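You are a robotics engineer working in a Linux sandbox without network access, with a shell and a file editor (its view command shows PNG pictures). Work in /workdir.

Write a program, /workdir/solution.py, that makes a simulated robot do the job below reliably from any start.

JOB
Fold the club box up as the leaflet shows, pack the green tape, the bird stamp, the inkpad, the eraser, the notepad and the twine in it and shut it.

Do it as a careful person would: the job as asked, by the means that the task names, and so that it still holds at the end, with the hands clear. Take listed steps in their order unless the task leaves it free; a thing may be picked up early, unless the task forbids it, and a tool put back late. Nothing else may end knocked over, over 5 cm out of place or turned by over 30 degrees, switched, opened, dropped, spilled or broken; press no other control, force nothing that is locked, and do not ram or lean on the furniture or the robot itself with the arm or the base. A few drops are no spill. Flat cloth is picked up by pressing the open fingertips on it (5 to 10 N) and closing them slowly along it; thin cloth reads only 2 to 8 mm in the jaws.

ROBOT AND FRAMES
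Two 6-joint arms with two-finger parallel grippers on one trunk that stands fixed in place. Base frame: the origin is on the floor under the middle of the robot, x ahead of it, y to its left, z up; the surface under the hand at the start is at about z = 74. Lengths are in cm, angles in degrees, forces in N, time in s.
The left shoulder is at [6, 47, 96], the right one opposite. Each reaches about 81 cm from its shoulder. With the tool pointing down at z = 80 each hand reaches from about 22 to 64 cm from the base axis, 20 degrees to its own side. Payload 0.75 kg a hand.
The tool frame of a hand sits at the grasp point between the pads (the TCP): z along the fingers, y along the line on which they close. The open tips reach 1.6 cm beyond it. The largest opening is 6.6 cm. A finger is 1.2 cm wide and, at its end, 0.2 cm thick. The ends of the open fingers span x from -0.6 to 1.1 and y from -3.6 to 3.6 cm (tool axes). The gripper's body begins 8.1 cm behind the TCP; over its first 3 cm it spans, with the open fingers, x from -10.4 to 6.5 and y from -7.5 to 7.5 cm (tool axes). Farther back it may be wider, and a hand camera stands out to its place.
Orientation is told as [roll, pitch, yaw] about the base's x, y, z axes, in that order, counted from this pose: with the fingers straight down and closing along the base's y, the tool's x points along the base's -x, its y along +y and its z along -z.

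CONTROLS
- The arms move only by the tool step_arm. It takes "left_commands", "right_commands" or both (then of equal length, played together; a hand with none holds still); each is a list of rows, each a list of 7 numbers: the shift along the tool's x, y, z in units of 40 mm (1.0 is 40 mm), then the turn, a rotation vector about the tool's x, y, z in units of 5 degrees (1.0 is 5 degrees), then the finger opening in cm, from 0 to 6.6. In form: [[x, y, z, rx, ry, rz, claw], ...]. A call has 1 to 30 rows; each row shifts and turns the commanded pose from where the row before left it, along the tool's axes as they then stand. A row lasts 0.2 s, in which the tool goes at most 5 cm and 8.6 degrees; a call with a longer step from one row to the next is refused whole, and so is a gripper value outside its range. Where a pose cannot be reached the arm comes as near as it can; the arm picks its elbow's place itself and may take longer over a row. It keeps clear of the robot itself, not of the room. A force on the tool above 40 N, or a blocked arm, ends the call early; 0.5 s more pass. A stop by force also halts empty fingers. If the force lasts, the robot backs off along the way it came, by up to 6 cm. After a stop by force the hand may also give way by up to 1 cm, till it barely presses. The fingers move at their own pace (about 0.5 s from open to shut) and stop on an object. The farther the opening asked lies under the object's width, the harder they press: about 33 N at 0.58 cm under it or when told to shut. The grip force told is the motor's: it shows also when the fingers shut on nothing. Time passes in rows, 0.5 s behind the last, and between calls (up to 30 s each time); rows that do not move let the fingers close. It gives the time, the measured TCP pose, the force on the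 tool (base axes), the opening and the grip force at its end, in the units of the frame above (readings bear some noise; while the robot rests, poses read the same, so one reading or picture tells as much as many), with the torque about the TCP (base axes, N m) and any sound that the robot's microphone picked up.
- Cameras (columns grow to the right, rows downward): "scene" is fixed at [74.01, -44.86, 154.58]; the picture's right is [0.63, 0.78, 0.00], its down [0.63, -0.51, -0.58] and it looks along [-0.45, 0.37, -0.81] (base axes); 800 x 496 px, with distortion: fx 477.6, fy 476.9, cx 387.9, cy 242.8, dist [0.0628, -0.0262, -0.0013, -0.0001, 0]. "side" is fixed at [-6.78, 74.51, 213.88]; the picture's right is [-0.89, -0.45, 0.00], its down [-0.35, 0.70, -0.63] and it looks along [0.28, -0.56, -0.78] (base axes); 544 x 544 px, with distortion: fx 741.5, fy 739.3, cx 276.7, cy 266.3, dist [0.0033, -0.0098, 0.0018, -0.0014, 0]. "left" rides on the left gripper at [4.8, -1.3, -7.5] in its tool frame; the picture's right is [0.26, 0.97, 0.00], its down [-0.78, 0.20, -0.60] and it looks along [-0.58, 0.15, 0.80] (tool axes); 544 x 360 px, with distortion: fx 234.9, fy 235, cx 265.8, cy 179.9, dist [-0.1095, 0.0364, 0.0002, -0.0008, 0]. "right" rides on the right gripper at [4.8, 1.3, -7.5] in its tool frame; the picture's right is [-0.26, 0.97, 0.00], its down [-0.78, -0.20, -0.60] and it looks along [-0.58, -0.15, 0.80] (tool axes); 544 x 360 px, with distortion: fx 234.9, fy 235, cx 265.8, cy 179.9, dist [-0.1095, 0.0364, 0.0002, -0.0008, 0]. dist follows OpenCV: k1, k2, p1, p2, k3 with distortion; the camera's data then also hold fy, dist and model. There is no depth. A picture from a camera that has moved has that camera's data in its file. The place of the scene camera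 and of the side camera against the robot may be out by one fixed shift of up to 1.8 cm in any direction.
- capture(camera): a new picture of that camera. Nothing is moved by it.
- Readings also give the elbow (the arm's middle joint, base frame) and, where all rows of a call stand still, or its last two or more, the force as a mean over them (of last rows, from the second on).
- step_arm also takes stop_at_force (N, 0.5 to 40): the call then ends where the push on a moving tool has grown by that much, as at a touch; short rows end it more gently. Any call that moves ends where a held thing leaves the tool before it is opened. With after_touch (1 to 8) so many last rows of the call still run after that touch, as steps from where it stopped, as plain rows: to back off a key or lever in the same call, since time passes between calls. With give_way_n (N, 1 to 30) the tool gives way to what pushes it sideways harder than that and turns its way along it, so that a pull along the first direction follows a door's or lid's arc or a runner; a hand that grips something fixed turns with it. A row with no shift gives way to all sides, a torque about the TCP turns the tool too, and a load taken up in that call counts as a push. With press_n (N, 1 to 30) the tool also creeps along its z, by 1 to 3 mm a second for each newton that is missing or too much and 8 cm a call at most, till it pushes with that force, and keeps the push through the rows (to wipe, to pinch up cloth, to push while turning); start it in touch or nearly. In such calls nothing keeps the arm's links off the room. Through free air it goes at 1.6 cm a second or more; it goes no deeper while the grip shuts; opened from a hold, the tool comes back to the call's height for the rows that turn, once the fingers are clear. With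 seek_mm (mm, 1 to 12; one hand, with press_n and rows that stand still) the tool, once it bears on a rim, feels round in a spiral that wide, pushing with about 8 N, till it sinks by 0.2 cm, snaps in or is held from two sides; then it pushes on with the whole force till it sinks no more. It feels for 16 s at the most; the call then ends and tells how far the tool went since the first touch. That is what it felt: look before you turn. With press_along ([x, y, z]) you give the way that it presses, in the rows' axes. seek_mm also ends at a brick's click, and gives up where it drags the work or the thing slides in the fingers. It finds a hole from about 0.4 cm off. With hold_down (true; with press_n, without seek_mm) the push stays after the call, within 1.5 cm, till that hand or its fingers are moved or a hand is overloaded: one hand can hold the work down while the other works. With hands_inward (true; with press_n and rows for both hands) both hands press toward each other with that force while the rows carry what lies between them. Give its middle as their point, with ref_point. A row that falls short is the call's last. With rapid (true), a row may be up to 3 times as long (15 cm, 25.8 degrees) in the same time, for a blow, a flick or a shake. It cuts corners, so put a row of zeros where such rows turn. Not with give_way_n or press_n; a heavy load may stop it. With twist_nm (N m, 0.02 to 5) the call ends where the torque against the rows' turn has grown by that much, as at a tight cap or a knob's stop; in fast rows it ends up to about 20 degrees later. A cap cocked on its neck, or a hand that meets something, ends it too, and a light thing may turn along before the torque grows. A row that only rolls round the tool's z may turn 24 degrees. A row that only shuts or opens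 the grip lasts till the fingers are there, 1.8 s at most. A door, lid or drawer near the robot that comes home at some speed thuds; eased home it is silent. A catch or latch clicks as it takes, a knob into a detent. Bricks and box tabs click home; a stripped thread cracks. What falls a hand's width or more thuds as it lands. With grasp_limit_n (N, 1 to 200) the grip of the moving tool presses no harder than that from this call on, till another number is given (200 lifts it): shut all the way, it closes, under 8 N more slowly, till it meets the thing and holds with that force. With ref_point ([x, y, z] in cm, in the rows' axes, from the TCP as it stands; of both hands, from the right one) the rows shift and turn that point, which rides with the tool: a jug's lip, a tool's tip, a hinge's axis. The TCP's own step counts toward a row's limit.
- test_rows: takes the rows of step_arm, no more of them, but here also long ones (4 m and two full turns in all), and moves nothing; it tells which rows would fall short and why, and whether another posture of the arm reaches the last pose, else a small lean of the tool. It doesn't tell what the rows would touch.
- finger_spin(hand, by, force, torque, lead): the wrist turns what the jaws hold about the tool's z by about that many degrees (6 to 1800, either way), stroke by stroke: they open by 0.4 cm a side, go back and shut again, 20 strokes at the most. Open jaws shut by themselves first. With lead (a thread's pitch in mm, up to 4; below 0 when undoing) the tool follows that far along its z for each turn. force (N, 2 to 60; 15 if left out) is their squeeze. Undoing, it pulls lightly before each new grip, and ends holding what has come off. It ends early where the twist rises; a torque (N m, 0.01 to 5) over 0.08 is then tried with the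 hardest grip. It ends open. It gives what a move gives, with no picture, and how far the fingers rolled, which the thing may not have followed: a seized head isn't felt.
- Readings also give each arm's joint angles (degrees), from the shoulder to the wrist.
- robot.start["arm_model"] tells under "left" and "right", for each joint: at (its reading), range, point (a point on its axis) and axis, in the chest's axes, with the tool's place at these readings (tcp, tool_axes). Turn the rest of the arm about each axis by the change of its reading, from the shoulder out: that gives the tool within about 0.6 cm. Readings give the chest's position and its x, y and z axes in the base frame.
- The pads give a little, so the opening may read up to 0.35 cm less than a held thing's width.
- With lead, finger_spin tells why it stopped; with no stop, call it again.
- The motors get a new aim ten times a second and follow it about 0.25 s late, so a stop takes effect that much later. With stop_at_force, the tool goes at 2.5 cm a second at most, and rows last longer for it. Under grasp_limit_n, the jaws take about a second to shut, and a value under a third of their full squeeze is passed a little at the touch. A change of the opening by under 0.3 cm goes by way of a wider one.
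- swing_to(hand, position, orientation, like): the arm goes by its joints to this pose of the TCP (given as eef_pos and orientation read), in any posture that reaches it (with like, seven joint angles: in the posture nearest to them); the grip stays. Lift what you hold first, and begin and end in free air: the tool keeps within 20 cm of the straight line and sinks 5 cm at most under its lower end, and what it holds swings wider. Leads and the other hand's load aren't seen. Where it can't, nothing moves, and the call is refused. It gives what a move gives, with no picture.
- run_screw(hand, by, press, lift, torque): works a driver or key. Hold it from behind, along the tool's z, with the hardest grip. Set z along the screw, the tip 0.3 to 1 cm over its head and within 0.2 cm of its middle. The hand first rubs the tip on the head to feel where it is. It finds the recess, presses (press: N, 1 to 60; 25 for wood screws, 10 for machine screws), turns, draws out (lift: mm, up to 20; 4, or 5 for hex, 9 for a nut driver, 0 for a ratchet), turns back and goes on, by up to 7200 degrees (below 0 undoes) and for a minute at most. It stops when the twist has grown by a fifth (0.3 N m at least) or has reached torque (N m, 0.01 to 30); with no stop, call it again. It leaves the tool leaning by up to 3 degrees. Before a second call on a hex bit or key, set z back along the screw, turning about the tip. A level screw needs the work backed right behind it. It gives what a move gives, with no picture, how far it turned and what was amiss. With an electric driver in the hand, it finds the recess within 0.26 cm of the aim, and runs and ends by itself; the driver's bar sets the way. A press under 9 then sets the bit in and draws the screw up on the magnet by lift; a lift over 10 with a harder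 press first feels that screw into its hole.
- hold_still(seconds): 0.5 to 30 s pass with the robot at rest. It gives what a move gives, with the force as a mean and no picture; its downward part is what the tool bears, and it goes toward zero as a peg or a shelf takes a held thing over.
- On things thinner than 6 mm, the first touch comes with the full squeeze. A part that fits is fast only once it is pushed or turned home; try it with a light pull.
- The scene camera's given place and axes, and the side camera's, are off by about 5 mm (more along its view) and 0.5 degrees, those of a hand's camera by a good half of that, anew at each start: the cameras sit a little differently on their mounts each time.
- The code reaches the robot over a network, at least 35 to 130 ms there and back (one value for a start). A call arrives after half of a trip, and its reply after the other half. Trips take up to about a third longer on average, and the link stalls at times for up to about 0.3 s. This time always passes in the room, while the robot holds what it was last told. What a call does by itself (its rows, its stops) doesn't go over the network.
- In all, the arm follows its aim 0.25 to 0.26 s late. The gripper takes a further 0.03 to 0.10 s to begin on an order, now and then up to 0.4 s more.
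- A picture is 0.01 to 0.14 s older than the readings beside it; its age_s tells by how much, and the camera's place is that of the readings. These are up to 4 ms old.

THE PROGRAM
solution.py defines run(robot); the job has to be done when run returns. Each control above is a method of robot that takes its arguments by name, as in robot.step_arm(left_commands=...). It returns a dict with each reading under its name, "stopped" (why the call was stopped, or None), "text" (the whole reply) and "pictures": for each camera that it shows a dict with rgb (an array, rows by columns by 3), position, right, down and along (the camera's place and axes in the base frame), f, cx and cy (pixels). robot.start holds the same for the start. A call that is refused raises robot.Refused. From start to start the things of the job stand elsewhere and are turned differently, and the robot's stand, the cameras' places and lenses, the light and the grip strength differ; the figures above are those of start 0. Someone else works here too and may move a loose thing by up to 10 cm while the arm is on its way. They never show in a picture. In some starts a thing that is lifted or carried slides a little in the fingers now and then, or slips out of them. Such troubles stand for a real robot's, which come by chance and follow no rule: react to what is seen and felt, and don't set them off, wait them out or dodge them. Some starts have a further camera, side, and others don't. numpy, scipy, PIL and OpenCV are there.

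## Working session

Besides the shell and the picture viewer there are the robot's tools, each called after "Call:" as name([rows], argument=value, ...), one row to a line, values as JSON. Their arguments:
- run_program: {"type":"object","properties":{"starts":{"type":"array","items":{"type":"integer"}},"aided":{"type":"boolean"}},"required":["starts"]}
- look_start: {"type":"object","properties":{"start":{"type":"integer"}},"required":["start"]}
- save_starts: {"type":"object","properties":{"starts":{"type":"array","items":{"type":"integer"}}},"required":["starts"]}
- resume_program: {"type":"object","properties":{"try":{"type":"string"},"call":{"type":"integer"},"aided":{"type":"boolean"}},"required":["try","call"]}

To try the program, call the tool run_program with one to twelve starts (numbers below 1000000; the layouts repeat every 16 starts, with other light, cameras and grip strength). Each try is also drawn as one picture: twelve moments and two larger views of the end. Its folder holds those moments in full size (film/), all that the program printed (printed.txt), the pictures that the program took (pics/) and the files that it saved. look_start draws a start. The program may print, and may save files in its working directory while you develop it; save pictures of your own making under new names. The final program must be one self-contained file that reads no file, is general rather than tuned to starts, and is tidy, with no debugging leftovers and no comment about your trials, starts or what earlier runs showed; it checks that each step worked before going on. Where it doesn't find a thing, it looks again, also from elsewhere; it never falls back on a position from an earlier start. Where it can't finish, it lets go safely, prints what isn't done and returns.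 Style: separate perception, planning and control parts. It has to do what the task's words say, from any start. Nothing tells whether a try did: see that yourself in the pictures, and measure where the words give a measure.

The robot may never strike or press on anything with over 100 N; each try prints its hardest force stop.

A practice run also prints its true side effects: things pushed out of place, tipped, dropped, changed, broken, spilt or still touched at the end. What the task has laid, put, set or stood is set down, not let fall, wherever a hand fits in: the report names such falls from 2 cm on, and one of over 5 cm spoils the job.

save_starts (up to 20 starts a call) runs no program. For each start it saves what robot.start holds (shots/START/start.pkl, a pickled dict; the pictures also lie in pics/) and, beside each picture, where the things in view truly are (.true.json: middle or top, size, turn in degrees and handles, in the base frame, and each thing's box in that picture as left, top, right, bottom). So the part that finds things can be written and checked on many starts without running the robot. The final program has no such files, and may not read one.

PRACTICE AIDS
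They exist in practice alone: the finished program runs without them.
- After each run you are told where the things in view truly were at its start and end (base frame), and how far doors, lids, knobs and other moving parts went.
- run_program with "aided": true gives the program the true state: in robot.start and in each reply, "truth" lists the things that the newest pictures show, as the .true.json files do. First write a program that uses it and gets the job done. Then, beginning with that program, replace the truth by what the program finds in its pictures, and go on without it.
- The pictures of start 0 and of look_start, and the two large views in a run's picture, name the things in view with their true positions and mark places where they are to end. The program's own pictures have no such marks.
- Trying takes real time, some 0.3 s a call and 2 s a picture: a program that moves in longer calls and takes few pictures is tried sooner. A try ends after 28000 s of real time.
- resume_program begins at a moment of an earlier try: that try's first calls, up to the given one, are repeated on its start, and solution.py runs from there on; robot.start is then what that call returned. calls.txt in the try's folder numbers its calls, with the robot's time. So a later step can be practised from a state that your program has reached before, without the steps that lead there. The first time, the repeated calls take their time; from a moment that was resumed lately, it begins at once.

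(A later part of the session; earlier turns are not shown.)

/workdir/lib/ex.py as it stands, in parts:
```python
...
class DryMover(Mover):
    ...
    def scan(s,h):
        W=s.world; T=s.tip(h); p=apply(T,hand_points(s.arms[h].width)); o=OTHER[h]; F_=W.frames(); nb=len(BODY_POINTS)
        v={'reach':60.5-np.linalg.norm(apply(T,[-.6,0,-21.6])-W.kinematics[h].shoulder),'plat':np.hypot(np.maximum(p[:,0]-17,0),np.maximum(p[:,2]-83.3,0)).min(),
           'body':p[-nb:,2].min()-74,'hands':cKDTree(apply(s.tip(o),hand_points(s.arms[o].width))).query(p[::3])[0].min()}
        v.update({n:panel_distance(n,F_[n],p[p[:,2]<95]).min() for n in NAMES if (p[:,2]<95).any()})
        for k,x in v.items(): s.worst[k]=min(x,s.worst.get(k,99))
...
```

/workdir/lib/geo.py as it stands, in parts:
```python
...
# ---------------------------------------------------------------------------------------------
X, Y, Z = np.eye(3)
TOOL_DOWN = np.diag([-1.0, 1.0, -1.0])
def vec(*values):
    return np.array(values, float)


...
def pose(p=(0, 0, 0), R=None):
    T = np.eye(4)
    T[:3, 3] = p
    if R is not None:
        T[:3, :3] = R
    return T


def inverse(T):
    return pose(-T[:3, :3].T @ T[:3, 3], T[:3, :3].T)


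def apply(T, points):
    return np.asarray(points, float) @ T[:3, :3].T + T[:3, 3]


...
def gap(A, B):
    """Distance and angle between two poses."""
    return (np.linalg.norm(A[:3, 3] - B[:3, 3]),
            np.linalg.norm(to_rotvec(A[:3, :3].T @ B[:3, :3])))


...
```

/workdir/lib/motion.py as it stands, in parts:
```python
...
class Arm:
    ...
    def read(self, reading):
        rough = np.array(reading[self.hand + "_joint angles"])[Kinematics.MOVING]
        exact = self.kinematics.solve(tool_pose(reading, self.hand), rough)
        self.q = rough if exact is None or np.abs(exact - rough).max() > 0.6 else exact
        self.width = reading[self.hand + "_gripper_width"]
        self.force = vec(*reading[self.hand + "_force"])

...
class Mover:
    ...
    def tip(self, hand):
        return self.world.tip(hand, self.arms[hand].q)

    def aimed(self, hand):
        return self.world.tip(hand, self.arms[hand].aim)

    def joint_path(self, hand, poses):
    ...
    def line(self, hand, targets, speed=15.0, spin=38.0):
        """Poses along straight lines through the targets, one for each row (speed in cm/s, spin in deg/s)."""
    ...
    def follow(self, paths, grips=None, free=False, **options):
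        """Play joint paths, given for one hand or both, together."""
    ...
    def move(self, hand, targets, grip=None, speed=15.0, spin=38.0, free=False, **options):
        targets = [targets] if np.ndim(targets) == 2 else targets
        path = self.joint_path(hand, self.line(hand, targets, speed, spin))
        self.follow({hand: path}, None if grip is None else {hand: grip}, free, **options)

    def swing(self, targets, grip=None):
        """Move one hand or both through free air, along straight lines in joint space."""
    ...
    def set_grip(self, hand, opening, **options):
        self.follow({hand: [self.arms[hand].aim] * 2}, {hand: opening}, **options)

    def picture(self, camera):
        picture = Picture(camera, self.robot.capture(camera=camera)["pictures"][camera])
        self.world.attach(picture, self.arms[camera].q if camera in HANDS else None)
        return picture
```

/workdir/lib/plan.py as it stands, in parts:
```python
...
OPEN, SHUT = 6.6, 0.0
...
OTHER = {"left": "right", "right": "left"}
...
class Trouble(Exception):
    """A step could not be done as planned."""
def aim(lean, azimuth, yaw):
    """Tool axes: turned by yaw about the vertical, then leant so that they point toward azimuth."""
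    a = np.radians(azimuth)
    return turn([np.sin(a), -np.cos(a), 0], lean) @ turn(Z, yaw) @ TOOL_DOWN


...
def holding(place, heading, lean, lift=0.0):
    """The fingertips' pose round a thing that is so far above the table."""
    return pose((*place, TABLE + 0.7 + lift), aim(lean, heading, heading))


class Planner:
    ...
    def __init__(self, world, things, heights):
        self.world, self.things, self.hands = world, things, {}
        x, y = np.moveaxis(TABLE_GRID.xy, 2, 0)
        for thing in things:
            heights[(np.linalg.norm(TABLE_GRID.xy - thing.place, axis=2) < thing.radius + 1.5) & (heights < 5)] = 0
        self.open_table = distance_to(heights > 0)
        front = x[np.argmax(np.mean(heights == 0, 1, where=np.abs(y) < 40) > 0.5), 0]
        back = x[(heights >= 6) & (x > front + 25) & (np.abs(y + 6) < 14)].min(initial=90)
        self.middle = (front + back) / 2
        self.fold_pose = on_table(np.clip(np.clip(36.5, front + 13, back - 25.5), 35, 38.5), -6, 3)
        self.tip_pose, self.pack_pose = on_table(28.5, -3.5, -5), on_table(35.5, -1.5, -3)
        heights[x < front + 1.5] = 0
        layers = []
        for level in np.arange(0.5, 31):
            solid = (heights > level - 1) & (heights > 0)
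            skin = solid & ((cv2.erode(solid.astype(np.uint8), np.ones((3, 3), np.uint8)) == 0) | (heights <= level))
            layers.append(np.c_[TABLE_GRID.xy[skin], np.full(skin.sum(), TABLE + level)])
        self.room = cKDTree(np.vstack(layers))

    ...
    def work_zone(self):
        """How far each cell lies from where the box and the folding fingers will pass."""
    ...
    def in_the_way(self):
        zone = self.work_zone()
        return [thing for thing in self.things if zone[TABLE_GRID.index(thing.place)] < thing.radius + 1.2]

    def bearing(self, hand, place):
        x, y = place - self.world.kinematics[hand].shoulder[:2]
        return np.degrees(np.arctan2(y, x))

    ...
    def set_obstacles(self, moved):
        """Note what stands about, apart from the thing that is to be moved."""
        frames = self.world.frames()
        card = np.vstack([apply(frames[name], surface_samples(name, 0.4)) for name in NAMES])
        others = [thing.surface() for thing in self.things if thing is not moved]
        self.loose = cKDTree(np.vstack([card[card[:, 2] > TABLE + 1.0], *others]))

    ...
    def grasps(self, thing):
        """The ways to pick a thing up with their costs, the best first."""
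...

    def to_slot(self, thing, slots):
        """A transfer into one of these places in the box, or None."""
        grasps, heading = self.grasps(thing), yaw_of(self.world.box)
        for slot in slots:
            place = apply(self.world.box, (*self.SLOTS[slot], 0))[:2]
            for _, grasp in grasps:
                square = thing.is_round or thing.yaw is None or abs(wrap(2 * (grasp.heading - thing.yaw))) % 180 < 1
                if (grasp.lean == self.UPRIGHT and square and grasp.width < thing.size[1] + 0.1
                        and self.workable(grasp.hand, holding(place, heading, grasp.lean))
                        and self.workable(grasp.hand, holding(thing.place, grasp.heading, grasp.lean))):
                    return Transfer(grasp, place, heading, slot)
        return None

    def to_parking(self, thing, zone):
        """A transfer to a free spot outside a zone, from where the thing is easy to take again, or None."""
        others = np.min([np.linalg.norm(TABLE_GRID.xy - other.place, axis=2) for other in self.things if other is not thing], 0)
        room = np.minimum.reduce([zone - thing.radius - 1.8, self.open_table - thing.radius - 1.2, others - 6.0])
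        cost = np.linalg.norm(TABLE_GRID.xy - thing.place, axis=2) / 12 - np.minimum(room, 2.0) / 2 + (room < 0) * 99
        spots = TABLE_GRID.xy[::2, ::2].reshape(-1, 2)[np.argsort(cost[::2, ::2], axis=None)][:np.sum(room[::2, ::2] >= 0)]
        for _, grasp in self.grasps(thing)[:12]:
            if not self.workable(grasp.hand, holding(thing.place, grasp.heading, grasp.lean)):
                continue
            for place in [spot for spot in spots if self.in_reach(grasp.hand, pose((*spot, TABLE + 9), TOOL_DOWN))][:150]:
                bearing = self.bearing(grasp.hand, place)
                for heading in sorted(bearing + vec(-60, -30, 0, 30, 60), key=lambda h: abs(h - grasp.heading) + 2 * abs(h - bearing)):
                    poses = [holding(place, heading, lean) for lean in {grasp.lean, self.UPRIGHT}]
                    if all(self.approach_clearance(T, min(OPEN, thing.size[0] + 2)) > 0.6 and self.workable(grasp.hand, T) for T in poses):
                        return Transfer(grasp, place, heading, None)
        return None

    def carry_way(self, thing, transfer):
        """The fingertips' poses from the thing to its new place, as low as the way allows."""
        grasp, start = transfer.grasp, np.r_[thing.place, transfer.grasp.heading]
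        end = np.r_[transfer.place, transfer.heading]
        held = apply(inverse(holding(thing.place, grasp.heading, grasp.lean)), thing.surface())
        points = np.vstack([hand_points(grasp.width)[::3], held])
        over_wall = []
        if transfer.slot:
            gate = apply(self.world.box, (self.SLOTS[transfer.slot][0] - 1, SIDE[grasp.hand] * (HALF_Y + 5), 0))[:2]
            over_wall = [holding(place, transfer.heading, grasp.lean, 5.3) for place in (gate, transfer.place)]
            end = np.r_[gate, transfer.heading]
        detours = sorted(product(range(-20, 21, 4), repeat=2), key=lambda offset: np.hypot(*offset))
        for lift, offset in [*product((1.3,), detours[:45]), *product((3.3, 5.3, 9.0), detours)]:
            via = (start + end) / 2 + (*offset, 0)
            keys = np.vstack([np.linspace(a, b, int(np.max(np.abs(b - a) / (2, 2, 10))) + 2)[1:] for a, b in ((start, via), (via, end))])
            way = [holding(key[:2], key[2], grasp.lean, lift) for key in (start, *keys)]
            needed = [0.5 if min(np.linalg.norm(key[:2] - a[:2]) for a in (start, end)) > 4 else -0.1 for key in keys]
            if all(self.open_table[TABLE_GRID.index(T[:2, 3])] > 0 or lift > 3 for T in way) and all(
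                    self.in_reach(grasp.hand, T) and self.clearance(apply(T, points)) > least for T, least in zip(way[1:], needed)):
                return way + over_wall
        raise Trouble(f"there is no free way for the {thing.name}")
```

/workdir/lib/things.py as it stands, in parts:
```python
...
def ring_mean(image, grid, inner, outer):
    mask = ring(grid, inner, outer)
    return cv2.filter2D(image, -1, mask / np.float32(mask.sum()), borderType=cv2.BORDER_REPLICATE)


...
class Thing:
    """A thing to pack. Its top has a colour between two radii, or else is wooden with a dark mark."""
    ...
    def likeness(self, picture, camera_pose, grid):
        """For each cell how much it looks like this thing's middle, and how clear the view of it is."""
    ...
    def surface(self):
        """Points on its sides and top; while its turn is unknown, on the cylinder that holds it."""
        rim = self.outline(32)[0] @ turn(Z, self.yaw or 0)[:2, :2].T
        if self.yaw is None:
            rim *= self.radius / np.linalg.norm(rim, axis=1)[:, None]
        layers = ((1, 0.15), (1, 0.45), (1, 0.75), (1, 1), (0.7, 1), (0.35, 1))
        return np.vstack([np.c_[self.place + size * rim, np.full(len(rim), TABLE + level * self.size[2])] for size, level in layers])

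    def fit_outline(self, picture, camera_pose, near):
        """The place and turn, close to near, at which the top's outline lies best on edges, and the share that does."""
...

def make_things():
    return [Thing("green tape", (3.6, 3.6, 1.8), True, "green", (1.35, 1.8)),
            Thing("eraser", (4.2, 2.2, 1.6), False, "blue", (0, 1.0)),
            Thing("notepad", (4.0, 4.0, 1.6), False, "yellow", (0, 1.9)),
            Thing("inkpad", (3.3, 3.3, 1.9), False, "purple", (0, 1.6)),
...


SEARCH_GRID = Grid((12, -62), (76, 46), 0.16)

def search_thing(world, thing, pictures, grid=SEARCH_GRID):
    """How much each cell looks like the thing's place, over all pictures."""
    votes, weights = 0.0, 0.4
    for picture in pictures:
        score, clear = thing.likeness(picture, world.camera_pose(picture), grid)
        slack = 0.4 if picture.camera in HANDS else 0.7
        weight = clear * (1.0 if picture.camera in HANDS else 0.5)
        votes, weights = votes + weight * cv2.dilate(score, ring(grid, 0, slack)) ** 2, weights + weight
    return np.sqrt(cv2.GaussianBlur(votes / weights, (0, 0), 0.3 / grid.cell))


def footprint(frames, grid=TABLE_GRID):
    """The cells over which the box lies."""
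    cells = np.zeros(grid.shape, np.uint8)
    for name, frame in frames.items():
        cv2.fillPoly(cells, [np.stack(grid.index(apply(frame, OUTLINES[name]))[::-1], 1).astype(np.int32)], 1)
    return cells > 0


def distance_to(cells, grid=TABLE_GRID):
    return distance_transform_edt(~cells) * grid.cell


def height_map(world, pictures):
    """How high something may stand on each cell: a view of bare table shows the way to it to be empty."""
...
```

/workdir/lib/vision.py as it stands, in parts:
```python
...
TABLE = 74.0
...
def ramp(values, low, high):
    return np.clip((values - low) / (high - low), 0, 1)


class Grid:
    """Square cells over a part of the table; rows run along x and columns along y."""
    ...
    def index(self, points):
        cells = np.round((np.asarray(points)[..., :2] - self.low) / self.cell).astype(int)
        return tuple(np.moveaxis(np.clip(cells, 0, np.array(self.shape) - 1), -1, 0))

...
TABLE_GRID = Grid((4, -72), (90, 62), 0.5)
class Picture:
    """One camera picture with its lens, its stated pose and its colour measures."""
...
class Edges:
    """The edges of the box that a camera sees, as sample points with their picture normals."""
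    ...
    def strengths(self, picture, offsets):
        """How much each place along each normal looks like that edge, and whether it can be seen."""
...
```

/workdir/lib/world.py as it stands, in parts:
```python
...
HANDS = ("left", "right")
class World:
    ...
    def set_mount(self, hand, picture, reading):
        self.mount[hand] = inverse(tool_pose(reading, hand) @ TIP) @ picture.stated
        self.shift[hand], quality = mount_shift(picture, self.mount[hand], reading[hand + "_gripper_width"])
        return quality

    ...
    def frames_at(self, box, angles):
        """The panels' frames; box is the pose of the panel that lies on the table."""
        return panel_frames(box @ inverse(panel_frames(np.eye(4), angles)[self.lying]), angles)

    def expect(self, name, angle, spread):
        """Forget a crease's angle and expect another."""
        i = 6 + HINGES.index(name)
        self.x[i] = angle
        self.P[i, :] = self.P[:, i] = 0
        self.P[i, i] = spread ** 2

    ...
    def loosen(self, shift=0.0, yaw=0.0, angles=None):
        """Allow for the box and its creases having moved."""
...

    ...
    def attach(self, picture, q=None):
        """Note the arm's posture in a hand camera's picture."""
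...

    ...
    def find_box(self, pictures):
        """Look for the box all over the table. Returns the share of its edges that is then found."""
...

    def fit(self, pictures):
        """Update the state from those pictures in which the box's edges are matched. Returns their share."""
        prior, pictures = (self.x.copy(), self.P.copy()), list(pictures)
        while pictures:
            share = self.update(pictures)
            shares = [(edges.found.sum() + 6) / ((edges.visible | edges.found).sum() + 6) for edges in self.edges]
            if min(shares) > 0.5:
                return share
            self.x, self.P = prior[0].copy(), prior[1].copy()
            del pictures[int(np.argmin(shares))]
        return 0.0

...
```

```bash
cd /workdir && cut -c1-170 runs/025_start5/log.txt | head -24; echo; cut -c1-190 runs/028_start5/log.txt | tail -16; echo; cut -c1-170 runs/032_start5/log.txt | head -14; cut -c1-170 runs/033_start5/log.txt | tail -12
```

```text
27 pressed r [ -0.09 -10.66   0.07] F [ 4  7 23] w 6.6 | [36.0, -5.8, 74.1] -5.0  
28 squeezed r [ -0.08 -10.75   0.07] F [ 3  7 26] w 6.05 | [35.9, -6.2, 74.1] -5.0  
30 lifted r [ -0.1  -10.52   1.04] F [-5 -8 26] w 5.88 | [35.9, -6.2, 74.1] -5.0  side-=25
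33 look right 0.78 [35.94 -5.95 -4.83] ([36.0, -6.1], -5.0) side-:10/8
46 under r [  0.1  -12.42   0.98] F [-4 -3  4] w 2.38 | [35.9, -6.0, 74.1] -5.0  side-=8
47 over 141.35 r [ 0.31 -5.5   3.3 ] F [ -8 -15  12] w 2.4 | [35.9, -6.0, 74.1] -5.0  side-=140 back ear-=-9 front ear-=-9
49 held 145.79 r [ 0.33 -5.3   3.12] F [ -5 -10   8] w 2.4 | [35.9, -5.9, 74.1] -4.0  side-=144 back ear-=-22 front ear-=-22
50 out r [  0.25 -11.96   7.6 ] F [ 5  4 -4] w 2.38 | [35.9, -5.9, 74.1] -4.0  side-=84 back ear-=-8 front ear-=-8
56 look scene left 0.85 [35.72 -5.55 -4.69] ([35.7, -5.7], -5.0) side-:87/84 front ear-:-9/-8
61 pressed l [ 0.03 10.63  0.07] F [ 6 -6 24] w 6.6 | [35.8, -6.0, 74.1] -5.0  
62 squeezed l [-0.08 10.53  0.1 ] F [-1 -1 20] w 5.9 | [35.7, -5.7, 74.1] -5.0  
64 lifted l [-0.04 10.31  1.04] F [-11  13  24] w 5.72 | [35.8, -5.8, 74.1] -5.0  side+=25
67 look left 0.78 [35.7  -5.89 -4.95] ([35.8, -6.0], -5.0) side+:8/8
79 under l [-0.03 12.44  0.99] F [-5  4  3] w 2.38 | [35.8, -6.0, 74.1] -5.0  side+=8
80 over 138.23 l [0.3  5.54 3.51] F [-9 13 10] w 2.4 | [35.8, -6.0, 74.1] -5.0  side+=139 back ear+=-7 front ear+=-7
82 held 145.66 l [0.33 5.21 3.19] F [-8 11  8] w 2.4 | [35.8, -6.1, 74.1] -5.0  side+=146 back ear+=-27 front ear+=-27
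83 out l [ 0.03 12.13  7.75] F [ 5 -5 -3] w 2.38 | [35.8, -6.1, 74.1] -5.0  side+=85 back ear+=-11 front ear+=-11
88 look scene left right 0.82 [35.7  -6.28 -5.13] ([35.7, -6.2], -5.0) side+:85/85 back ear+:-11/-11 front ear+:-13/-11
CK b 88
111 out l [-5.27  6.53  7.44] F [-1  2 -4] w 1.98 | [35.7, -6.1, 74.2] -5.0  front ear+=87
117 look scene left 0.88 [35.64 -6.06 -5.57] ([35.6, -6.2], -5.0) side-:87/84 side+:85/85 back ear-:-8/-8 front ear-:-9/-8
ERR [('run', 63), ('run', 17), ('pin', 78), ('travel', 65), ('place', 156), ('move', 151), ('joint_path', 87)] motion.Trouble: the left hand cannot reach [48.  -3.2 75.1]

226 45 10 10 l [-10.75   7.24   6.21] F [-7  7  1] w 0.2 | [35.3, -8.5, 79.4] -4.0 33 back ear+=89 side+=85 back=6 inner=15 top=18 front=32
227 96 12 8 l [-4.    7.43  8.3 ] F [-6  7  3] w 0.2 | [35.4, -8.4, 79.4] -4.0 33 front ear+=89 back=4 inner=12 top=20 front=85
228 96 35 3 l [-2.81  7.53  7.58] F [-2  6  3] w 0.2 | [35.3, -8.4, 79.4] -5.0 33 inner=15 top=31 front=90
229 92 62 0 l [-2.2   7.54  6.47] F [3 3 5] w 0.17 | [35.2, -8.4, 79.4] -5.0 33 top=54 front=87
230 held l [-2.23  7.53  6.33] F [1 5 6] w 0.17 | [35.2, -8.4, 79.4] -5.0 33 inner=12 top=58
231 52 30 0 l [-9.02  7.49  7.22] F [ 5 -6  1] w 0.2 | [35.2, -8.5, 79.6] -4.0 32 front ear+=87 back=2 inner=3 top=35 front=46
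233 out l [-8.96 13.39  6.72] F [ 5 -6  0] w 3.0 | [35.1, -8.6, 79.7] -4.0 32 
236 down r [5.63 4.39 6.88] F [ 5  8 -3] w 1.98 | [35.3, -6.8, 74.1] -4.0  back ear+=87 back=0 inner=1
242 look scene left right 0.9 [35.26 -6.89 -3.72] ([35.3, -6.8], -4.0) side-:85/82 side+:84/85 front ear-:88/87
CK d 242
254 80 58 8 r [-4.56  0.14  7.07] F [-5 -5  3] w 2.02 | [35.3, -6.8, 74.1] -4.0  inner=4 top=42 front=90 front ear-=94
255 84 78 12 r [-4.64  0.18  5.66] F [-6 -8  9] w 4.6 | [35.3, -6.8, 74.1] -4.0  top=62 inner=14 front ear-=100 front ear+=102
256 86 88 25 r [-4.19  0.32  4.43] F [-3 -5 10] w 4.12 | [35.3, -6.8, 74.1] -4.0  top=83 inner=16 front ear+=98
259 87 90 42 r [-4.09  0.35  3.44] F [-2  0 11] w 3.25 | [35.2, -6.8, 74.1] -4.0  top=99 inner=18 front ear-=94 front ear+=94 side-=91 side+=91
260 88 90 58 r [-4.29  0.4   2.87] F [ 1  0 11] w 2.67 | [35.3, -6.8, 74.1] -4.0  inner=36
ERR [('run', 63), ('run', 8), ('roll_over', 260), ('play', 184), ('follow', 119), ('_call', 148)] motion.Trouble: stopped in row 3 (right hand): the held thing left the tool; the commanded p

254 80 58 8 r [-4.47 -4.89  6.89] F [-5 -5  3] w 1.8 0.1 | [35.4, -6.9, 74.1] -4.0  inner=3 back ear+=87 front ear-=95 top=41 front=91 side-=82
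255 84 78 12 r [-4.49 -4.83  5.51] F [-5 -7  9] w 4.28 0.0 | [35.4, -6.9, 74.1] -4.0  front ear-=100 top=61 inner=18
256 86 88 25 r [-4.36 -4.7   4.14] F [-2  1  9] w 4.3 0.1 | [35.4, -6.9, 74.1] -4.0  front ear-=97 inner=51 side-=86
257 87 92 40 r [-4.31 -4.77  2.73] F [2 2 6] w 4.12 0.4 | [35.4, -6.9, 74.1] -4.0  front ear-=91 top=83 inner=49 front=89 side-=88
258 88 94 52 r [-4.33 -4.88  1.87] F [3 2 5] w 3.75 0.9 | [35.4, -6.9, 74.1] -4.0  front ear-=90 inner=52 top=92
259 89 94 62 r [-4.54 -4.9   1.37] F [4 0 7] w 3.3 1.5 | [35.4, -6.9, 74.1] -4.0  inner=56 top=97 side-=90
263 low r [-4.91 -4.93  1.12] F [5 2 8] w 3.33 1.1 | [35.3, -6.9, 74.1] -4.0  inner=61
CK e 263
265 unpinned r [-5.69 -5.33  0.37] F [1 0 3] w 3.05 6.0 | [33.7, -6.8, 74.2] -4.0  top=91 back ear-=87 front ear+=90
267 shut r [-5.77 -5.31  0.32] F [0 0 4] w 0.85 25.0 | [34.6, -6.8, 74.2] -3.0  inner=109 top=71
268 ease r [-5.78 -5.33  0.32] F [-1 -1 -1] w 0.9 5.8 | [34.6, -6.8, 74.2] -4.0  
270 shut r [-5.78 -5.33  0.34] F [ 0 -1  0] w 0.82 33.4 | [34.6, -6.8, 74.2] -4.0  
CK f 270
271 rock -5 r [-5.64 -5.28  0.61] F [ 4  5 -5] w 0.82 32.6 | [34.8, -6.8, 74.9] -4.0 5 
279 touch l [-5.17  5.93  5.1 ] F [ 1 -2  3] w 0.0 26.1 | [34.6, -6.7, 74.1] -3.0  inner=103 top=75 side+=89
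280 press 6 l [-5.26  5.99  4.98] F [ 0 -2  7] w 0.0 25.9 | [34.6, -6.7, 74.2] -3.0 1 top=77
281 press 12 l [-5.28  6.    4.95] F [ 2 -3 14] w 0.0 25.3 | [34.6, -6.7, 74.2] -3.0 1 inner=102
   SOUND heard click, click
282 press 18 l [-5.35  6.03  4.94] F [ 5 -7 19] w 0.0 25.9 | [34.6, -6.6, 74.3] -3.0 1 inner=99 top=81
283 press 24 l [-5.42  6.    4.92] F [ 5 -6 24] w 0.0 25.8 | [34.6, -6.6, 74.4] -3.0 2 
284 shut r [-5.34 -5.09  0.34] F [-1 -1  0] w 0.85 26.2 | [34.6, -6.6, 74.3] -3.0 2 
285 open r [-5.46 -5.03  0.36] F [-2 -1  2] w 2.45 0.0 | [34.7, -6.5, 74.4] -2.0 2 
287 off l [-4.14 26.57 14.69] F [ 6 -4  0] w 6.6 0.0 | [34.7, -6.5, 74.2] -2.0  
288 off r [-5.23 -6.67  7.48] F [ 4  5 -4] w 2.45 0.0 | [34.6, -6.5, 74.2] -2.0  
293 look scene left right 0.9 [34.67 -6.67 -2.35] ([34.6, -6.5], -2.0) side-:92/89 side+:88/89 front ear-:90/90
CK g 293
```

```bash
cd /workdir && cut -c1-150 runs/037_start5/log.txt | head -12; cut -c1-150 runs/038_start5/log.txt | head -14; cut -c1-130 runs/039_start5/log.txt | head -34; cat runs/047_start5/solution.py; cut -c1-130 runs/047_start5/log.txt | head -22
```

```text
326 look scene left right 0.92 [28.57 -3.78 -5.09] ([30.2, -3.9], -5.0) side+:89/89 side-:90/89 back ear+:86/86
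CK h 326
337 pinched l [4.18 9.2  5.59] F [ 8 -7  9] w 0.17 33.6 | [30.2, -4.0, 78.2] -5.0 47 side+=89 back ear+=86 inner=98 top=81 front=89 back=47
338 lifted l [3.09 9.09 5.31] F [ 7 -9 -3] w 0.17 33.2 | [29.4, -4.0, 77.4] -5.0 35 back=44
340 under r [23.29 -5.48  1.44] F [-5 -3  3] w 3.98 0.1 | [29.4, -3.9, 77.4] -5.0 35 
343 off l [ 5.25  9.1  10.46] F [-3  2 -3] w 2.98 0.2 | [29.9, -3.9, 78.1] -5.0 44 
348 pinned l [14.61  2.62  0.24] F [ 6 -7 16] w 0.0 26.0 | [29.9, -3.8, 78.2] -5.0 46 flap=8 back ear-=87
349 over 150.82 r [17.43 -4.48  3.21] F [10  5 -4] w 3.98 0.0 | [29.9, -3.8, 78.2] -5.0 46 flap=0
351 held 149.72 r [17.4  -4.44  3.3 ] F [ 7  3 -4] w 3.98 0.0 | [29.9, -3.8, 78.2] -5.0 46 
352 out r [22.43 -6.01  6.43] F [ 7  4 -4] w 3.98 0.1 | [29.9, -3.8, 78.2] -5.0 46 
358 look scene right 0.79 [28.08 -3.64 -4.97] ([29.8, -3.7], -5.0) side+:89/89 side-:91/89 back ear+:86/86
CK i 358
338 pinched l [4.28 9.1  5.89] F [-3  3  0] w 0.17 32.9 | [30.2, -4.0, 78.3] -5.0 46 side+=89 back ear+=86 top=81 front=89 back=46
339 lifted l [3.15 9.14 5.35] F [ 8 -8  0] w 0.17 32.7 | [29.4, -4.0, 77.3] -5.0 34 back=45
343 under r [22.38 -5.1   1.47] F [-6 -5  4] w 3.98 0.0 | [29.3, -3.9, 77.4] -5.0 34 back=42
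346 off l [ 5.39  9.29 10.43] F [-2  2 -4] w 2.98 0.0 | [29.9, -3.9, 78.0] -6.0 43 back=46
352 pinned l [14.36  2.67  0.26] F [10 -8 19] w 0.0 25.6 | [29.7, -3.7, 78.1] -5.0 44 flap=14 back=44 back ear-=87
353 over 127.81 r [18.81 -4.37  3.68] F [13  4 -1] w 3.98 0.0 | [29.6, -3.5, 78.1] -6.0 44 flap=116
355 held 139.58 r [18.46 -4.26  3.29] F [ 3 -1  6] w 3.98 0.0 | [29.6, -3.5, 78.1] -6.0 44 flap=129 side-=89
356 out r [21.99 -6.    5.71] F [ 0  0 -4] w 3.98 0.1 | [29.6, -3.5, 78.1] -6.0 44 flap=74
362 look scene right 0.95 [27.98 -3.37 -5.84] ([29.5, -3.4], -6.0) side+:89/89 side-:92/89 back ear+:86/86
CK i 362
{'front': np.float64(90.63613418088238), 'top': np.float64(81.09549336314986), 'inner': np.float64(97.5641867022851), 'back': np.f
367 pressed r [16.38 -9.56  0.22] F [ 2  3 21] w 6.55 0.1 | [29.5, -3.4, 78.1] -6.0 44 back ear-=87 flap=74 back=44 side-=89 side+
368 squeezed r [16.39 -9.68  0.19] F [ 1  1 28] w 6.17 8.6 | [29.4, -3.7, 78.1] -6.0 44 
370 lifted r [16.36 -9.3   1.12] F [ 0 -3 22] w 5.55 9.6 | [29.4, -3.7, 78.1] -6.0 44 wing-=27 back ear+=86
386 under r [ 16.49 -10.6    1.57] F [-5 -4  3] w 4.0 0.3 | [29.5, -3.8, 78.1] -6.0 44 wing-=10
387 over 151.89 r [16.65 -4.74  2.87] F [-6 -7  5] w 4.0 0.5 | [29.5, -3.8, 78.1] -6.0 44 wing-=153
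389 held 153.83 r [16.71 -4.55  2.87] F [-3 -5  5] w 4.0 0.3 | [29.5, -3.8, 78.1] -6.0 44 wing-=155
396 look scene right 0.88 [27.76 -3.67 -5.77] ([29.4, -3.7], -6.0) side+:89/89 side-:91/89 back ear+:85/86
401 pressed l [16.26  9.5   0.2 ] F [-4  4 23] w 6.6 0.0 | [29.5, -3.8, 78.0] -6.0 43 wing-=91
402 squeezed l [16.27  9.52  0.19] F [ 4 -3 28] w 6.28 8.9 | [29.6, -3.7, 78.0] -6.0 43 
404 lifted l [16.27  9.21  1.12] F [ 0 -1 24] w 5.88 10.0 | [29.6, -3.6, 78.0] -6.0 43 wing+=31
420 under l [16.45 10.5   1.47] F [-7  5  2] w 4.0 0.0 | [29.5, -3.8, 78.0] -6.0 43 wing+=12
421 over 150.11 l [16.61  4.95  2.85] F [-9  9  5] w 4.03 0.3 | [29.5, -3.8, 78.0] -6.0 43 wing+=152
423 held 152.31 l [16.68  4.78  2.84] F [-7  6  5] w 4.0 0.4 | [29.5, -3.8, 78.0] -6.0 43 
430 look scene left 0.9 [27.7  -3.74 -6.5 ] ([29.4, -3.8], -7.0) side+:89/89 side-:92/89 back ear+:84/86
CK k 430
438 pinched r [ 4.25 -8.94  6.02] F [ 0  0 -1] w 0.17 32.7 | [29.3, -3.8, 78.1] -6.0 43 top=81 inner=98 front=89
439 tipped -4 r [ 0.27 -8.83  3.06] F [-2 -1 18] w 0.2 32.7 | [27.6, -3.5, 74.1] -7.0  
440 carried r [ 0.22 -8.92  3.27] F [-6 -6  8] w 0.17 33.6 | [34.5, -3.8, 74.4] -3.0 2 
447 look scene left right 0.85 [34.6  -4.07 -2.77] ([34.5, -3.8], -3.0) side+:86/89 front ear+:89/90 wing+:90/90 side-:93/89
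CK l 447
{'front': np.float64(90.92707423580138), 'top': np.float64(82.45871703289797), 'inner': np.float64(97.4577833282738), 'back': np.f
453 pinned l [-5.48  7.19  4.95] F [ 0 -3 18] w 0.0 25.7 | [34.7, -3.8, 74.2] -3.0  front ear+=90 wing+=90
458 under r [17.66 -6.97  6.9 ] F [-7 -4  3] w 0.0 25.0 | [34.7, -3.8, 74.2] -3.0 1 
459 60 r [14.2  -6.83 10.45] F [ 9  3 -6] w 0.0 24.6 | [34.8, -3.8, 74.3] -2.0 2 
460 90 r [ 6.52 -6.32 13.36] F [ 7  2 -4] w 0.0 25.0 | [35.0, -3.6, 74.5] -1.0 4 lid=5
461 120 r [ 2.23 -6.33 12.99] F [8 3 0] w 0.0 25.1 | [35.0, -3.7, 74.8] -1.0 7 
462 138 r [-0.04 -6.2  11.42] F [ 6  4 -1] w 0.0 24.3 | [35.0, -3.7, 74.8] -1.0 7 lid=42
463 148 r [-0.94 -6.08 10.26] F [ 7  3 -2] w 0.0 25.1 | [35.0, -3.7, 74.8] -2.0 7 lid=53
464 out l [-6.52  9.07  7.06] F [ 4 -5 -3] w 0.0 26.6 | [27.7, -0.4, 74.2] -38.0  lid=25
466 tucked l [-3.93  5.24  8.05] F [-5  3  2] w 0.0 25.5 | [27.7, -0.5, 74.1] -38.0  
467 in r [-2.27 -6.17  7.66] F [1 0 2] w 0.0 24.4 | [27.7, -0.4, 74.2] -38.0  lid=27
468 away l [-7.46  8.21  9.41] F [ 5 -4 -5] w 0.0 25.4 | [27.7, -0.4, 74.1] -38.0  
469 82 r [-2.62 -6.16  6.32] F [1 0 2] w 0.0 25.0 | [27.8, -0.1, 74.1] -39.0  back=62
import sys; sys.path[:0]=['/workdir/lib','/workdir']
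from seq import *
@guard
def run(robot):
    f=F(robot,'039_start5/l')
    f.close_lid(); f.rest('right'); f.rest('left'); f.M.wait(5); f.look('scene','left','right'); f.note('left','end'); f.ck('m')
455 pinched l [-4.93  7.07  4.12] F [ 0  3 15] w 0.85 33.2 | [34.8, -4.4, 74.2] -2.0  side+=91 top=82 inner=99 front=90 back ear+=
462 ready r [18.07 -6.37  4.09] F [-1  1 -3] w 0.0 25.2 | [34.8, -4.3, 74.2] -2.0  wing-=91 flap=74
464 136.0 -4.0 r [ 1.79 -1.08  9.74] F [-5 -8  4] w 0.0 26.1 | [34.8, -4.3, 74.3] -2.0 2 lid=42
465 138 -8 6.0 r [-0.28 -1.06 11.66] F [11  5 -3] w 6.03 0.5 | [34.8, -4.3, 74.3] -2.0 2 lid=44
466 142 35 6.0 r [-1.91 -0.83  9.65] F [6 7 0] w 6.03 0.7 | [34.7, -4.3, 74.2] -2.0 1 flap=76 lid=46
467 144 36 None 98 r [-1.45 -0.73  9.07] F [-3 -4  3] w 4.03 2.2 | [34.7, -4.3, 74.1] -2.0  flap=99 lid=52
469 off l [-5.21 11.28  7.88] F [ 5 -5 -4] w 1.75 0.1 | [34.7, -4.0, 74.1] -4.0  flap=97 lid=50 inner=96 side+=89
CK p 471
472 151 36 None 109 r [-1.69 -0.68  8.16] F [-3 -7  3] w 3.65 2.3 | [34.7, -4.0, 74.1] -3.0  flap=110 lid=58 back=90
473 157 36 None 112 r [-1.95 -0.68  7.25] F [0 0 5] w 3.45 3.0 | [34.6, -4.0, 74.1] -3.0  flap=116 lid=64
474 162 31 None 113 r [-2.08 -0.7   6.86] F [0 0 7] w 3.3 3.6 | [34.6, -4.0, 74.1] -3.0  flap=119 lid=68
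475 166 22 None 112 r [-2.18 -0.69  6.69] F [-4 -7  3] w 3.6 3.7 | [34.6, -4.0, 74.1] -3.0  flap=112 lid=70
478 172 -4 4.2 r [-2.54 -0.65  6.63] F [-4 -5  2] w 4.2 0.1 | [34.5, -4.0, 74.1] -3.0  lid=79 flap=96 back=88
479 176 -2 3.2 r [-2.4 -0.7  5.8] F [ 5  8 -2] w 3.25 0.6 | [34.3, -4.0, 74.1] -4.0  lid=87 flap=91 back=87
480 181 0 3.2 r [-2.38 -0.76  5.11] F [ 5  7 -2] w 3.25 0.1 | [34.3, -4.1, 74.1] -4.0  lid=92 flap=88
CK q 480
481 181 0 3.2 r [-2.38 -0.76  5.12] F [ 6  6 -3] w 3.25 0.1 | [34.3, -4.1, 74.1] -4.0  
483 pressed 6 r [-2.58 -1.15  4.39] F [-2 -2 10] w 3.25 0.2 | [34.3, -4.4, 74.1] -3.0  lid=94 flap=86 back=89
484 180 0 3.2 None 0.6 r [-2.55 -0.78  5.6 ] F [ 0  0 -5] w 3.25 0.1 | [34.2, -4.4, 74.1] -3.0  back=87
485 180 0 3.2 None 1.6 r [-2.36 -0.9   6.62] F [-1  0 -5] w 3.25 0.0 | [34.2, -4.4, 74.1] -3.0  
486 later r [-2.25 -0.78  6.9 ] F [ 0  1 -4] w 3.25 0.0 | [34.2, -4.4, 74.1] -3.0  
487 181 0 3.2 r [-2.28 -0.9   4.91] F [0 0 2] w 3.25 0.1 | [34.2, -4.4, 74.1] -3.0  
```

```bash
cd /workdir && python3 - <<'E'
s=open('lib/plan.py').read()
s=s.replace('''        for thing in things:
            heights[(np.linalg.norm(TABLE_GRID.xy - thing.place, axis=2) < thing.radius + 1.5) & (heights < 5)] = 0
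''','''        _, blobs, sizes, _ = cv2.connectedComponentsWithStats((heights > 0).astype(np.uint8))
        small = sizes[blobs, cv2.CC_STAT_AREA] * TABLE_GRID.cell ** 2 < 60
        for thing in things:
            near = np.linalg.norm(TABLE_GRID.xy - thing.place, axis=2) < thing.radius + 1.2
            heights[near | (small & np.isin(blobs, blobs[near]))] = 0
''').replace("self.world, self.things, self.hands = world, things, {}","self.world, self.things = world, things")
s=s.replace('''        for _, grasp in self.grasps(thing)[:12]:
            if not''','''        crowd = {hand: sum(self.side_of(other) == hand for other in self.things if other is not thing) for hand in HANDS}
        for _, grasp in sorted(self.grasps(thing), key=lambda option: option[0] + 1.5 * crowd[option[1].hand] ** 2 / 5)[:16]:
            if not''')
s=s.replace('''    def bearing(self''','''    def side_of(self, thing):
        return "left" if apply(inverse(self.world.box), (*thing.place, TABLE))[1] > 0 else "right"

    def is_packed(self, thing):
        """Whether a thing lies in the box, clear of where the flap and the wings go in."""
        x, y, _ = apply(inverse(self.world.box), thing.surface()).T
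        return x.min() > -4.45 and x.max() < 5.6 and np.abs(y).max() < 8.2

    def free_slots(self, thing):
        """The places in the box that no other thing takes up, the thing's own first."""
        taken = [apply(inverse(self.world.box), (*other.place, TABLE))[:2] for other in self.things if other is not thing]
        own = list(self.SLOTS)[self.things.index(thing)]
        slots = sorted(self.SLOTS, key=lambda slot: (slot != own, "middle" in slot))
        return [slot for slot in slots if np.abs(np.array(taken) - self.SLOTS[slot]).max(1).min() > 3.3]

    def bearing(self''')
s=s.replace('''    def to_slot(self, thing, slots):
        """A transfer into one of these places in the box, or None."""''','''    def to_slot(self, thing):
        """A transfer into the box, or None."""''').replace("        for slot in slots:\n","        for slot in self.free_slots(thing):\n")
open('lib/plan.py','w').write(s)

s=open('lib/things.py').read()
a=s.index('def make_things'); b=s.index('SEARCH_GRID =')
s=s[:a]+'''def make_things():
    return [Thing("green tape", (3.6, 3.6, 1.8), True, "green", (1.35, 1.8)),
            Thing("bird stamp", (3.6, 2.8, 2.0), False, "wood", (0.38, 0.72)),
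            Thing("inkpad", (3.3, 3.3, 1.9), False, "purple", (0, 1.6)),
            Thing("eraser", (4.2, 2.2, 1.6), False, "blue", (0, 1.0)),
            Thing("notepad", (4.0, 4.0, 1.6), False, "yellow", (0, 1.9)),
            Thing("twine", (3.2, 3.2, 2.0), True, "wood", (0, 0.24))]


'''+s[b:]
s=s.replace('''    return np.sqrt(cv2.GaussianBlur(votes / weights, (0, 0), 0.3 / grid.cell))''','''    return np.sqrt(cv2.GaussianBlur(votes / weights, (0, 0), 0.3 / grid.cell)), weights''').replace('''"""How much each cell looks like the thing's place, over all pictures."""''','''"""How much each cell looks like the thing's place over all pictures, and how well it is seen."""''')
open('lib/things.py','w').write(s)

s=open('lib/world.py').read()
s=s.replace('''    def fit(self, pictures):''','''    def scan(self, pictures, name):
        """The angle of a crease at which the edges of what it carries are best seen in the pictures."""
        subset = None if name == self.lying else np.flatnonzero(np.isin(EDGE_PANEL, CARRIED[name]))
        cameras, offsets = [self.camera_pose(p) for p in pictures], np.arange(-2.5, 2.6, 0.5)
        angles = np.arange(-14.0, 125.0, 3.5)
        scores = np.zeros(len(angles))
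        for i, angle in enumerate(angles):
            frames = self.frames_at(self.box, {**self.angles, name: angle})
            for picture, camera_pose in zip(pictures, cameras):
                edges = Edges(picture, camera_pose, frames, subset)
                strength, visible = edges.strengths(picture, offsets)
                found = (strength * np.exp(-(offsets / 3) ** 2)).max(1) > 1
                scores[i] += np.where(found, 1.0, -1.0 * visible[:, len(offsets) // 2]) @ np.where(edges.silhouette, 1.0, 0.5)
        self.scores = scores
        return angles[np.argmax(scores - np.minimum(np.abs(angles - self.angles[name]), 30) / 10)]

    def follow_box(self, pictures, creases=()):
        """Fit the box anew; these creases may have any angle. Returns the share of its edges that is found."""
        prior = self.x.copy(), self.P.copy()
        share = self.fit(pictures)
        if share < 0.65:
            fitted = share, self.x, self.P
            self.x, self.P = prior[0].copy(), prior[1].copy()
            share, self.x, self.P = max(fitted, (self.find_box(pictures), self.x, self.P), key=lambda fit: fit[0])
        scanned = {name: self.scan(pictures, name) for name in creases}
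        if any(abs(angle - self.angles[name]) > 5 for name, angle in scanned.items()):
            fitted = share, self.x, self.P
            self.x, self.P = np.r_[self.x[self.BOX], prior[0][6:]], prior[1].copy()
            self.loosen(0.5, 2.0)
            for name, angle in scanned.items():
                self.expect(name, angle, 4)
            share, self.x, self.P = max(fitted, (self.fit(pictures), self.x, self.P), key=lambda fit: fit[0])
        return share

    def fit(self, pictures):''')
open('lib/world.py','w').write(s)
E
cat > lib/watch.py <<'E'
from motion import *


class Watcher:
    """Takes the pictures, from where they are needed, and keeps what is known up to date."""
    REST = {"left": pose((32, 20, TABLE + 14), aim(25, -70, -60)), "right": pose((33, -32, TABLE + 14), aim(20, 70, 55))}
    SURVEY = [(((30, 2, 13), aim(25, -65, -60)), ((33, -26, 13), aim(15, 60, 50))),
              (((27, 22, 16), aim(0, 0, 0)), ((27, -36, 16), aim(0, 0, 0))),
              (((43, 18, 14), aim(10, -20, 0)), ((44, -32, 14), aim(10, 20, 0))),
              (((34, 2, 10), aim(25, -70, 20)), ((36, -20, 10), aim(15, 60, -20)))]
    CLOSE_VIEWS = [(((-3, 10, 10), aim(30, -70, -60)), ((0, -12, 10), aim(10, 60, 0))),
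                   (((-1, 8, 4), aim(35, -70, 0)), ((-2, -14, 5), aim(0, 0, 50))),
                   (((0, 12, 5), aim(12, -90, 0)), ((0, -11, 5), aim(0, 0, 0)))]

    def __init__(self, world, mover, start):
        self.world, self.mover, self.things = world, mover, make_things()
        self.fixed = [camera for camera in start["pictures"] if camera not in HANDS]
        self.first = [Picture(camera, data) for camera, data in start["pictures"].items()]
        for picture in self.first:
            if picture.camera in HANDS:
                world.set_mount(picture.camera, picture, start)
                world.attach(picture, mover.arms[picture.camera].q)

    def pictures(self, *cameras):
        return [self.mover.picture(camera) for camera in cameras or (*HANDS, *self.fixed)]

    def survey(self):
        """Find the box and the things from several sides. Returns the heights of what stands on the table."""
        pictures = self.first
        found = self.world.find_box(pictures) > 0.6
        for views in self.SURVEY:
            self.mover.swing({hand: pose(vec(*p) + TABLE * Z, R) for hand, (p, R) in zip(HANDS, views)}, OPEN)
            new = self.pictures(*HANDS) if found and views is not self.SURVEY[1] else self.pictures()
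            found = self.world.follow_box(new) > 0.6
            pictures = pictures + new
            MARK(self, "survey", found)
        if not found:
            raise Trouble("the box was not found")
        heights = height_map(self.world, pictures)
        level = ring_mean(np.float32(heights < 2.5), TABLE_GRID, 2.6, 4.5)[TABLE_GRID.index(SEARCH_GRID.xy)]
        self.ground = ramp(level, 0.3, 0.75) * ramp(-heights[TABLE_GRID.index(SEARCH_GRID.xy)], -16, -8)
        for thing in self.things:
            if not self.search(thing, pictures):
                self.look_round_for(thing)
        return heights

    def vacant(self, thing, grid):
        """The cells that no other thing lies on."""
        cells = np.ones(grid.shape, bool)
        for other in self.things:
            if other is not thing and other.place is not None:
                cells &= np.linalg.norm(grid.xy - other.place, axis=2) > 1.8
        return cells

    def search(self, thing, pictures, least=0.4):
        """Look for a thing all over the table."""
        place, score = SEARCH_GRID.best(search_thing(self.world, thing, pictures)[0] * self.ground * self.vacant(thing, SEARCH_GRID))
        MARK(self, "search", thing.name, place, score)
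        if score > least:
            thing.place, thing.yaw = place, None
        return score > least

    def look_round_for(self, thing):
        """Look for a thing from one place after another, above the open lid."""
        pictures = []
        for views in self.SURVEY:
            self.mover.swing({hand: pose((*p[:2], TABLE + 17), R) for hand, (p, R) in zip(HANDS, views)}, OPEN)
            pictures += self.pictures()
            if self.search(thing, pictures, 0.55) or (views is self.SURVEY[-1] and self.search(thing, pictures, 0.3)):
                return self.mover.swing(self.REST)
        raise Trouble(f"the {thing.name} was not found")

    def locate(self, thing, hand):
        """Measure a thing's place and turn with the camera of a hand that hovers over it."""
        picture, grid = self.mover.picture(hand), Grid(thing.place - 13, thing.place + 13, 0.1)
        camera_pose = self.world.camera_pose(picture)
        score, clear = thing.likeness(picture, camera_pose, grid)
        score = cv2.GaussianBlur(score * (0.3 + 0.7 * clear), (0, 0), 2) * self.vacant(thing, grid)
        place, score = grid.best(score * (1 - np.linalg.norm(grid.xy - thing.place, axis=2) / 40))
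        place, yaw, share = thing.fit_outline(picture, camera_pose, place)
        MARK(self, "locate", thing.name, place, yaw, score, share)
        seen = score > 0.25 and share > 0.35 and score + share > 1.0
        if seen:
            thing.place, thing.yaw = place, yaw
        return seen

    def track_things(self, pictures):
        """Notice things that are no longer where they were."""
        for thing in self.things:
            grid = Grid(thing.place - 14, thing.place + 14, 0.16)
            score, weight = search_thing(self.world, thing, pictures, grid)
            place, best = grid.best(score * self.vacant(thing, grid) * self.ground[SEARCH_GRID.index(grid.xy)])
            here = grid.index(thing.place)
            if best > 0.6 and score[here] < 0.2 and weight[here] > 0.8 and np.linalg.norm(place - thing.place) > 2:
                thing.place, thing.yaw = place, None
                MARK(self, "moved", thing.name, place, best)

    def look(self, *creases, cameras=(), shift=0.4, yaw=1.5):
        """Measure the box anew; the creases named may have any angle."""
        world = self.world
        world.loosen(shift, yaw, {name: 1.5 for name, angle in world.angles.items() if abs(angle) > 2})
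        pictures = self.pictures(*cameras)
        share = world.follow_box(pictures, creases)
        MARK(self, "look", share, creases)
        if not cameras:
            self.track_things(pictures)
        return share > 0.6

    def calibrate(self):
        """Look at the flat blank from close by, to learn where the fingertips truly are."""
        for views in self.CLOSE_VIEWS:
            self.mover.swing({hand: self.world.box @ pose(*view) for hand, view in zip(HANDS, views)}, OPEN)
            self.look(cameras=HANDS, shift=0.0, yaw=0.0)
E
cat > lib/pack.py <<'E'
from watch import *


class Packer:
    """The hand movements that pick the things up and put them down."""
    HOVER = pose((0, 0, -7))

    def __init__(self, world, mover, watcher, planner):
        self.world, self.mover, self.watcher, self.planner = world, mover, watcher, planner

    def rest(self, hand):
        start = self.mover.aimed(hand)
        if gap(start, Watcher.REST[hand])[0] > 2:
            self.mover.move(hand, pose((*start[:2, 3], max(start[2, 3], TABLE + 10)), start[:3, :3]), free=True)
            self.mover.swing({hand: Watcher.REST[hand]}, OPEN)

    def hover(self, thing, grasp):
        """Bring the open fingers over a thing. Returns whether that was only a small move."""
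        mover, hand = self.mover, grasp.hand
        target = holding(thing.place, grasp.heading, grasp.lean) @ self.HOVER
        distance, angle = gap(mover.aimed(hand), target)
        self.rest(OTHER[hand])
        if distance > 6 or angle > 60:
            start = mover.aimed(hand)
            if start[2, 3] < TABLE + 10:
                mover.move(hand, pose((*start[:2, 3], TABLE + 11), start[:3, :3]), free=True)
            mover.swing({hand: pose((*target[:2, 3], TABLE + 11), target[:3, :3])}, OPEN)
        mover.move(hand, target, free=True)
        return distance < 2.5 and angle < 50

    def approach(self, thing, plan):
        """Hover over a thing till it has been measured from there. Returns the transfer that plan gives."""
        measured = False
        for _ in range(8):
            self.planner.set_obstacles(thing)
            transfer = plan(thing)
            if transfer is None:
                raise Trouble(f"the {thing.name} cannot be reached")
            MARK(self, "plan", thing.name, transfer)
            if self.hover(thing, transfer.grasp) and measured:
                return transfer
            measured = self.watcher.locate(thing, transfer.grasp.hand)
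            if not measured:
                self.rest(transfer.grasp.hand)
                if not self.watcher.search(thing, self.watcher.pictures(), 0.55):
                    self.watcher.look_round_for(thing)
        raise Trouble(f"the {thing.name} could not be measured")

    def move_thing(self, thing, plan):
        """Pick a thing up and set it down where plan says; then see where it lies."""
        transfer = self.approach(thing, plan)
        mover, grasp, hand = self.mover, transfer.grasp, transfer.grasp.hand
        arm, way = mover.arms[hand], self.planner.carry_way(thing, transfer)
        try:
            mover.place(hand, holding(thing.place, grasp.heading, grasp.lean), grasp.opening, 7, 0.15)
            mover.set_grip(hand, SHUT)
            MARK(self, "gripped", thing.name, arm.width)
            if arm.width < 1.0:
                raise Trouble(f"the {thing.name} was missed")
            mover.carrying = True
            mover.follow({hand: mover.joint_path(hand, mover.line(hand, way[:1], 6) + way[1:])}, free=True)
            if arm.width < 1.0:
                raise Trouble(f"the {thing.name} slipped out")
            mover.place(hand, way[-1], within=0.15)
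            mover.move(hand, holding(transfer.place, transfer.heading, grasp.lean, 0.15 if transfer.slot else 0.0), speed=5)
            MARK(self, "down", thing.name, arm.width)
            mover.set_grip(hand, min(OPEN, arm.width + 1.0))
            thing.place = transfer.place
        except Trouble as trouble:
            print(trouble)
            thing.place = mover.tip(hand)[:2, 3]
            mover.set_grip(hand, min(OPEN, max(arm.width + 1.0, 3.0)))
        mover.carrying, thing.yaw = False, None
        mover.move(hand, pose(2 * Z) @ mover.aimed(hand) @ self.HOVER, free=True)
        mover.set_grip(hand, OPEN)
        if not self.watcher.locate(thing, hand):
            self.rest(hand)
            self.watcher.search(thing, self.watcher.pictures(), 0.55)

    def clear_the_way(self):
        """Set aside the things that lie where the box is to be folded."""
        for _ in range(3 * len(self.planner.things)):
            things = self.planner.in_the_way()
            if not things:
                break
            zone = self.planner.work_zone()
            self.move_thing(min(things, key=lambda thing: (self.planner.side_of(thing), -zone[TABLE_GRID.index(thing.place)])),
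                            lambda thing: self.planner.to_parking(thing, zone))
        for hand in HANDS:
            self.rest(hand)

    def pack(self, thing):
        """Put a thing into the box, by way of a handier spot where it cannot go there at once."""
        planner = self.planner

        def plan(thing):
            return planner.to_slot(thing) or planner.to_parking(thing, distance_to(footprint(self.world.frames())) - 3)
        for _ in range(5):
            self.move_thing(thing, plan)
            for hand in HANDS:
                self.rest(hand)
            self.watcher.look(cameras=HANDS, shift=0.2, yaw=1.0)
            if planner.is_packed(thing):
                return
        raise Trouble(f"the {thing.name} could not be packed")
E
python3 - <<'E'
s=open('/workdir/lib/geo.py').read()
s=s.replace("X, Y, Z = np.eye(3)","HOOK = [None]\n\n\ndef MARK(*a):\n    if HOOK[0]: HOOK[0](*a)\n\n\nX, Y, Z = np.eye(3)")
open('/workdir/lib/geo.py','w').write(s)
s=open('/workdir/lib/plan.py').read()
s=s.replace('''            over_wall = [holding(place, transfer.heading, grasp.lean, 5.3) for place in (gate, transfer.place)]''','''            over_wall = [holding(gate, transfer.heading, grasp.lean, lift) for lift in (3.3, 5.3, 5.3)]
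            over_wall += [holding(place, transfer.heading, grasp.lean, 5.3) for place in np.linspace(gate, transfer.place, 6)[1:]]''')
open('/workdir/lib/plan.py','w').write(s)
E
```

```text
(no output)
```

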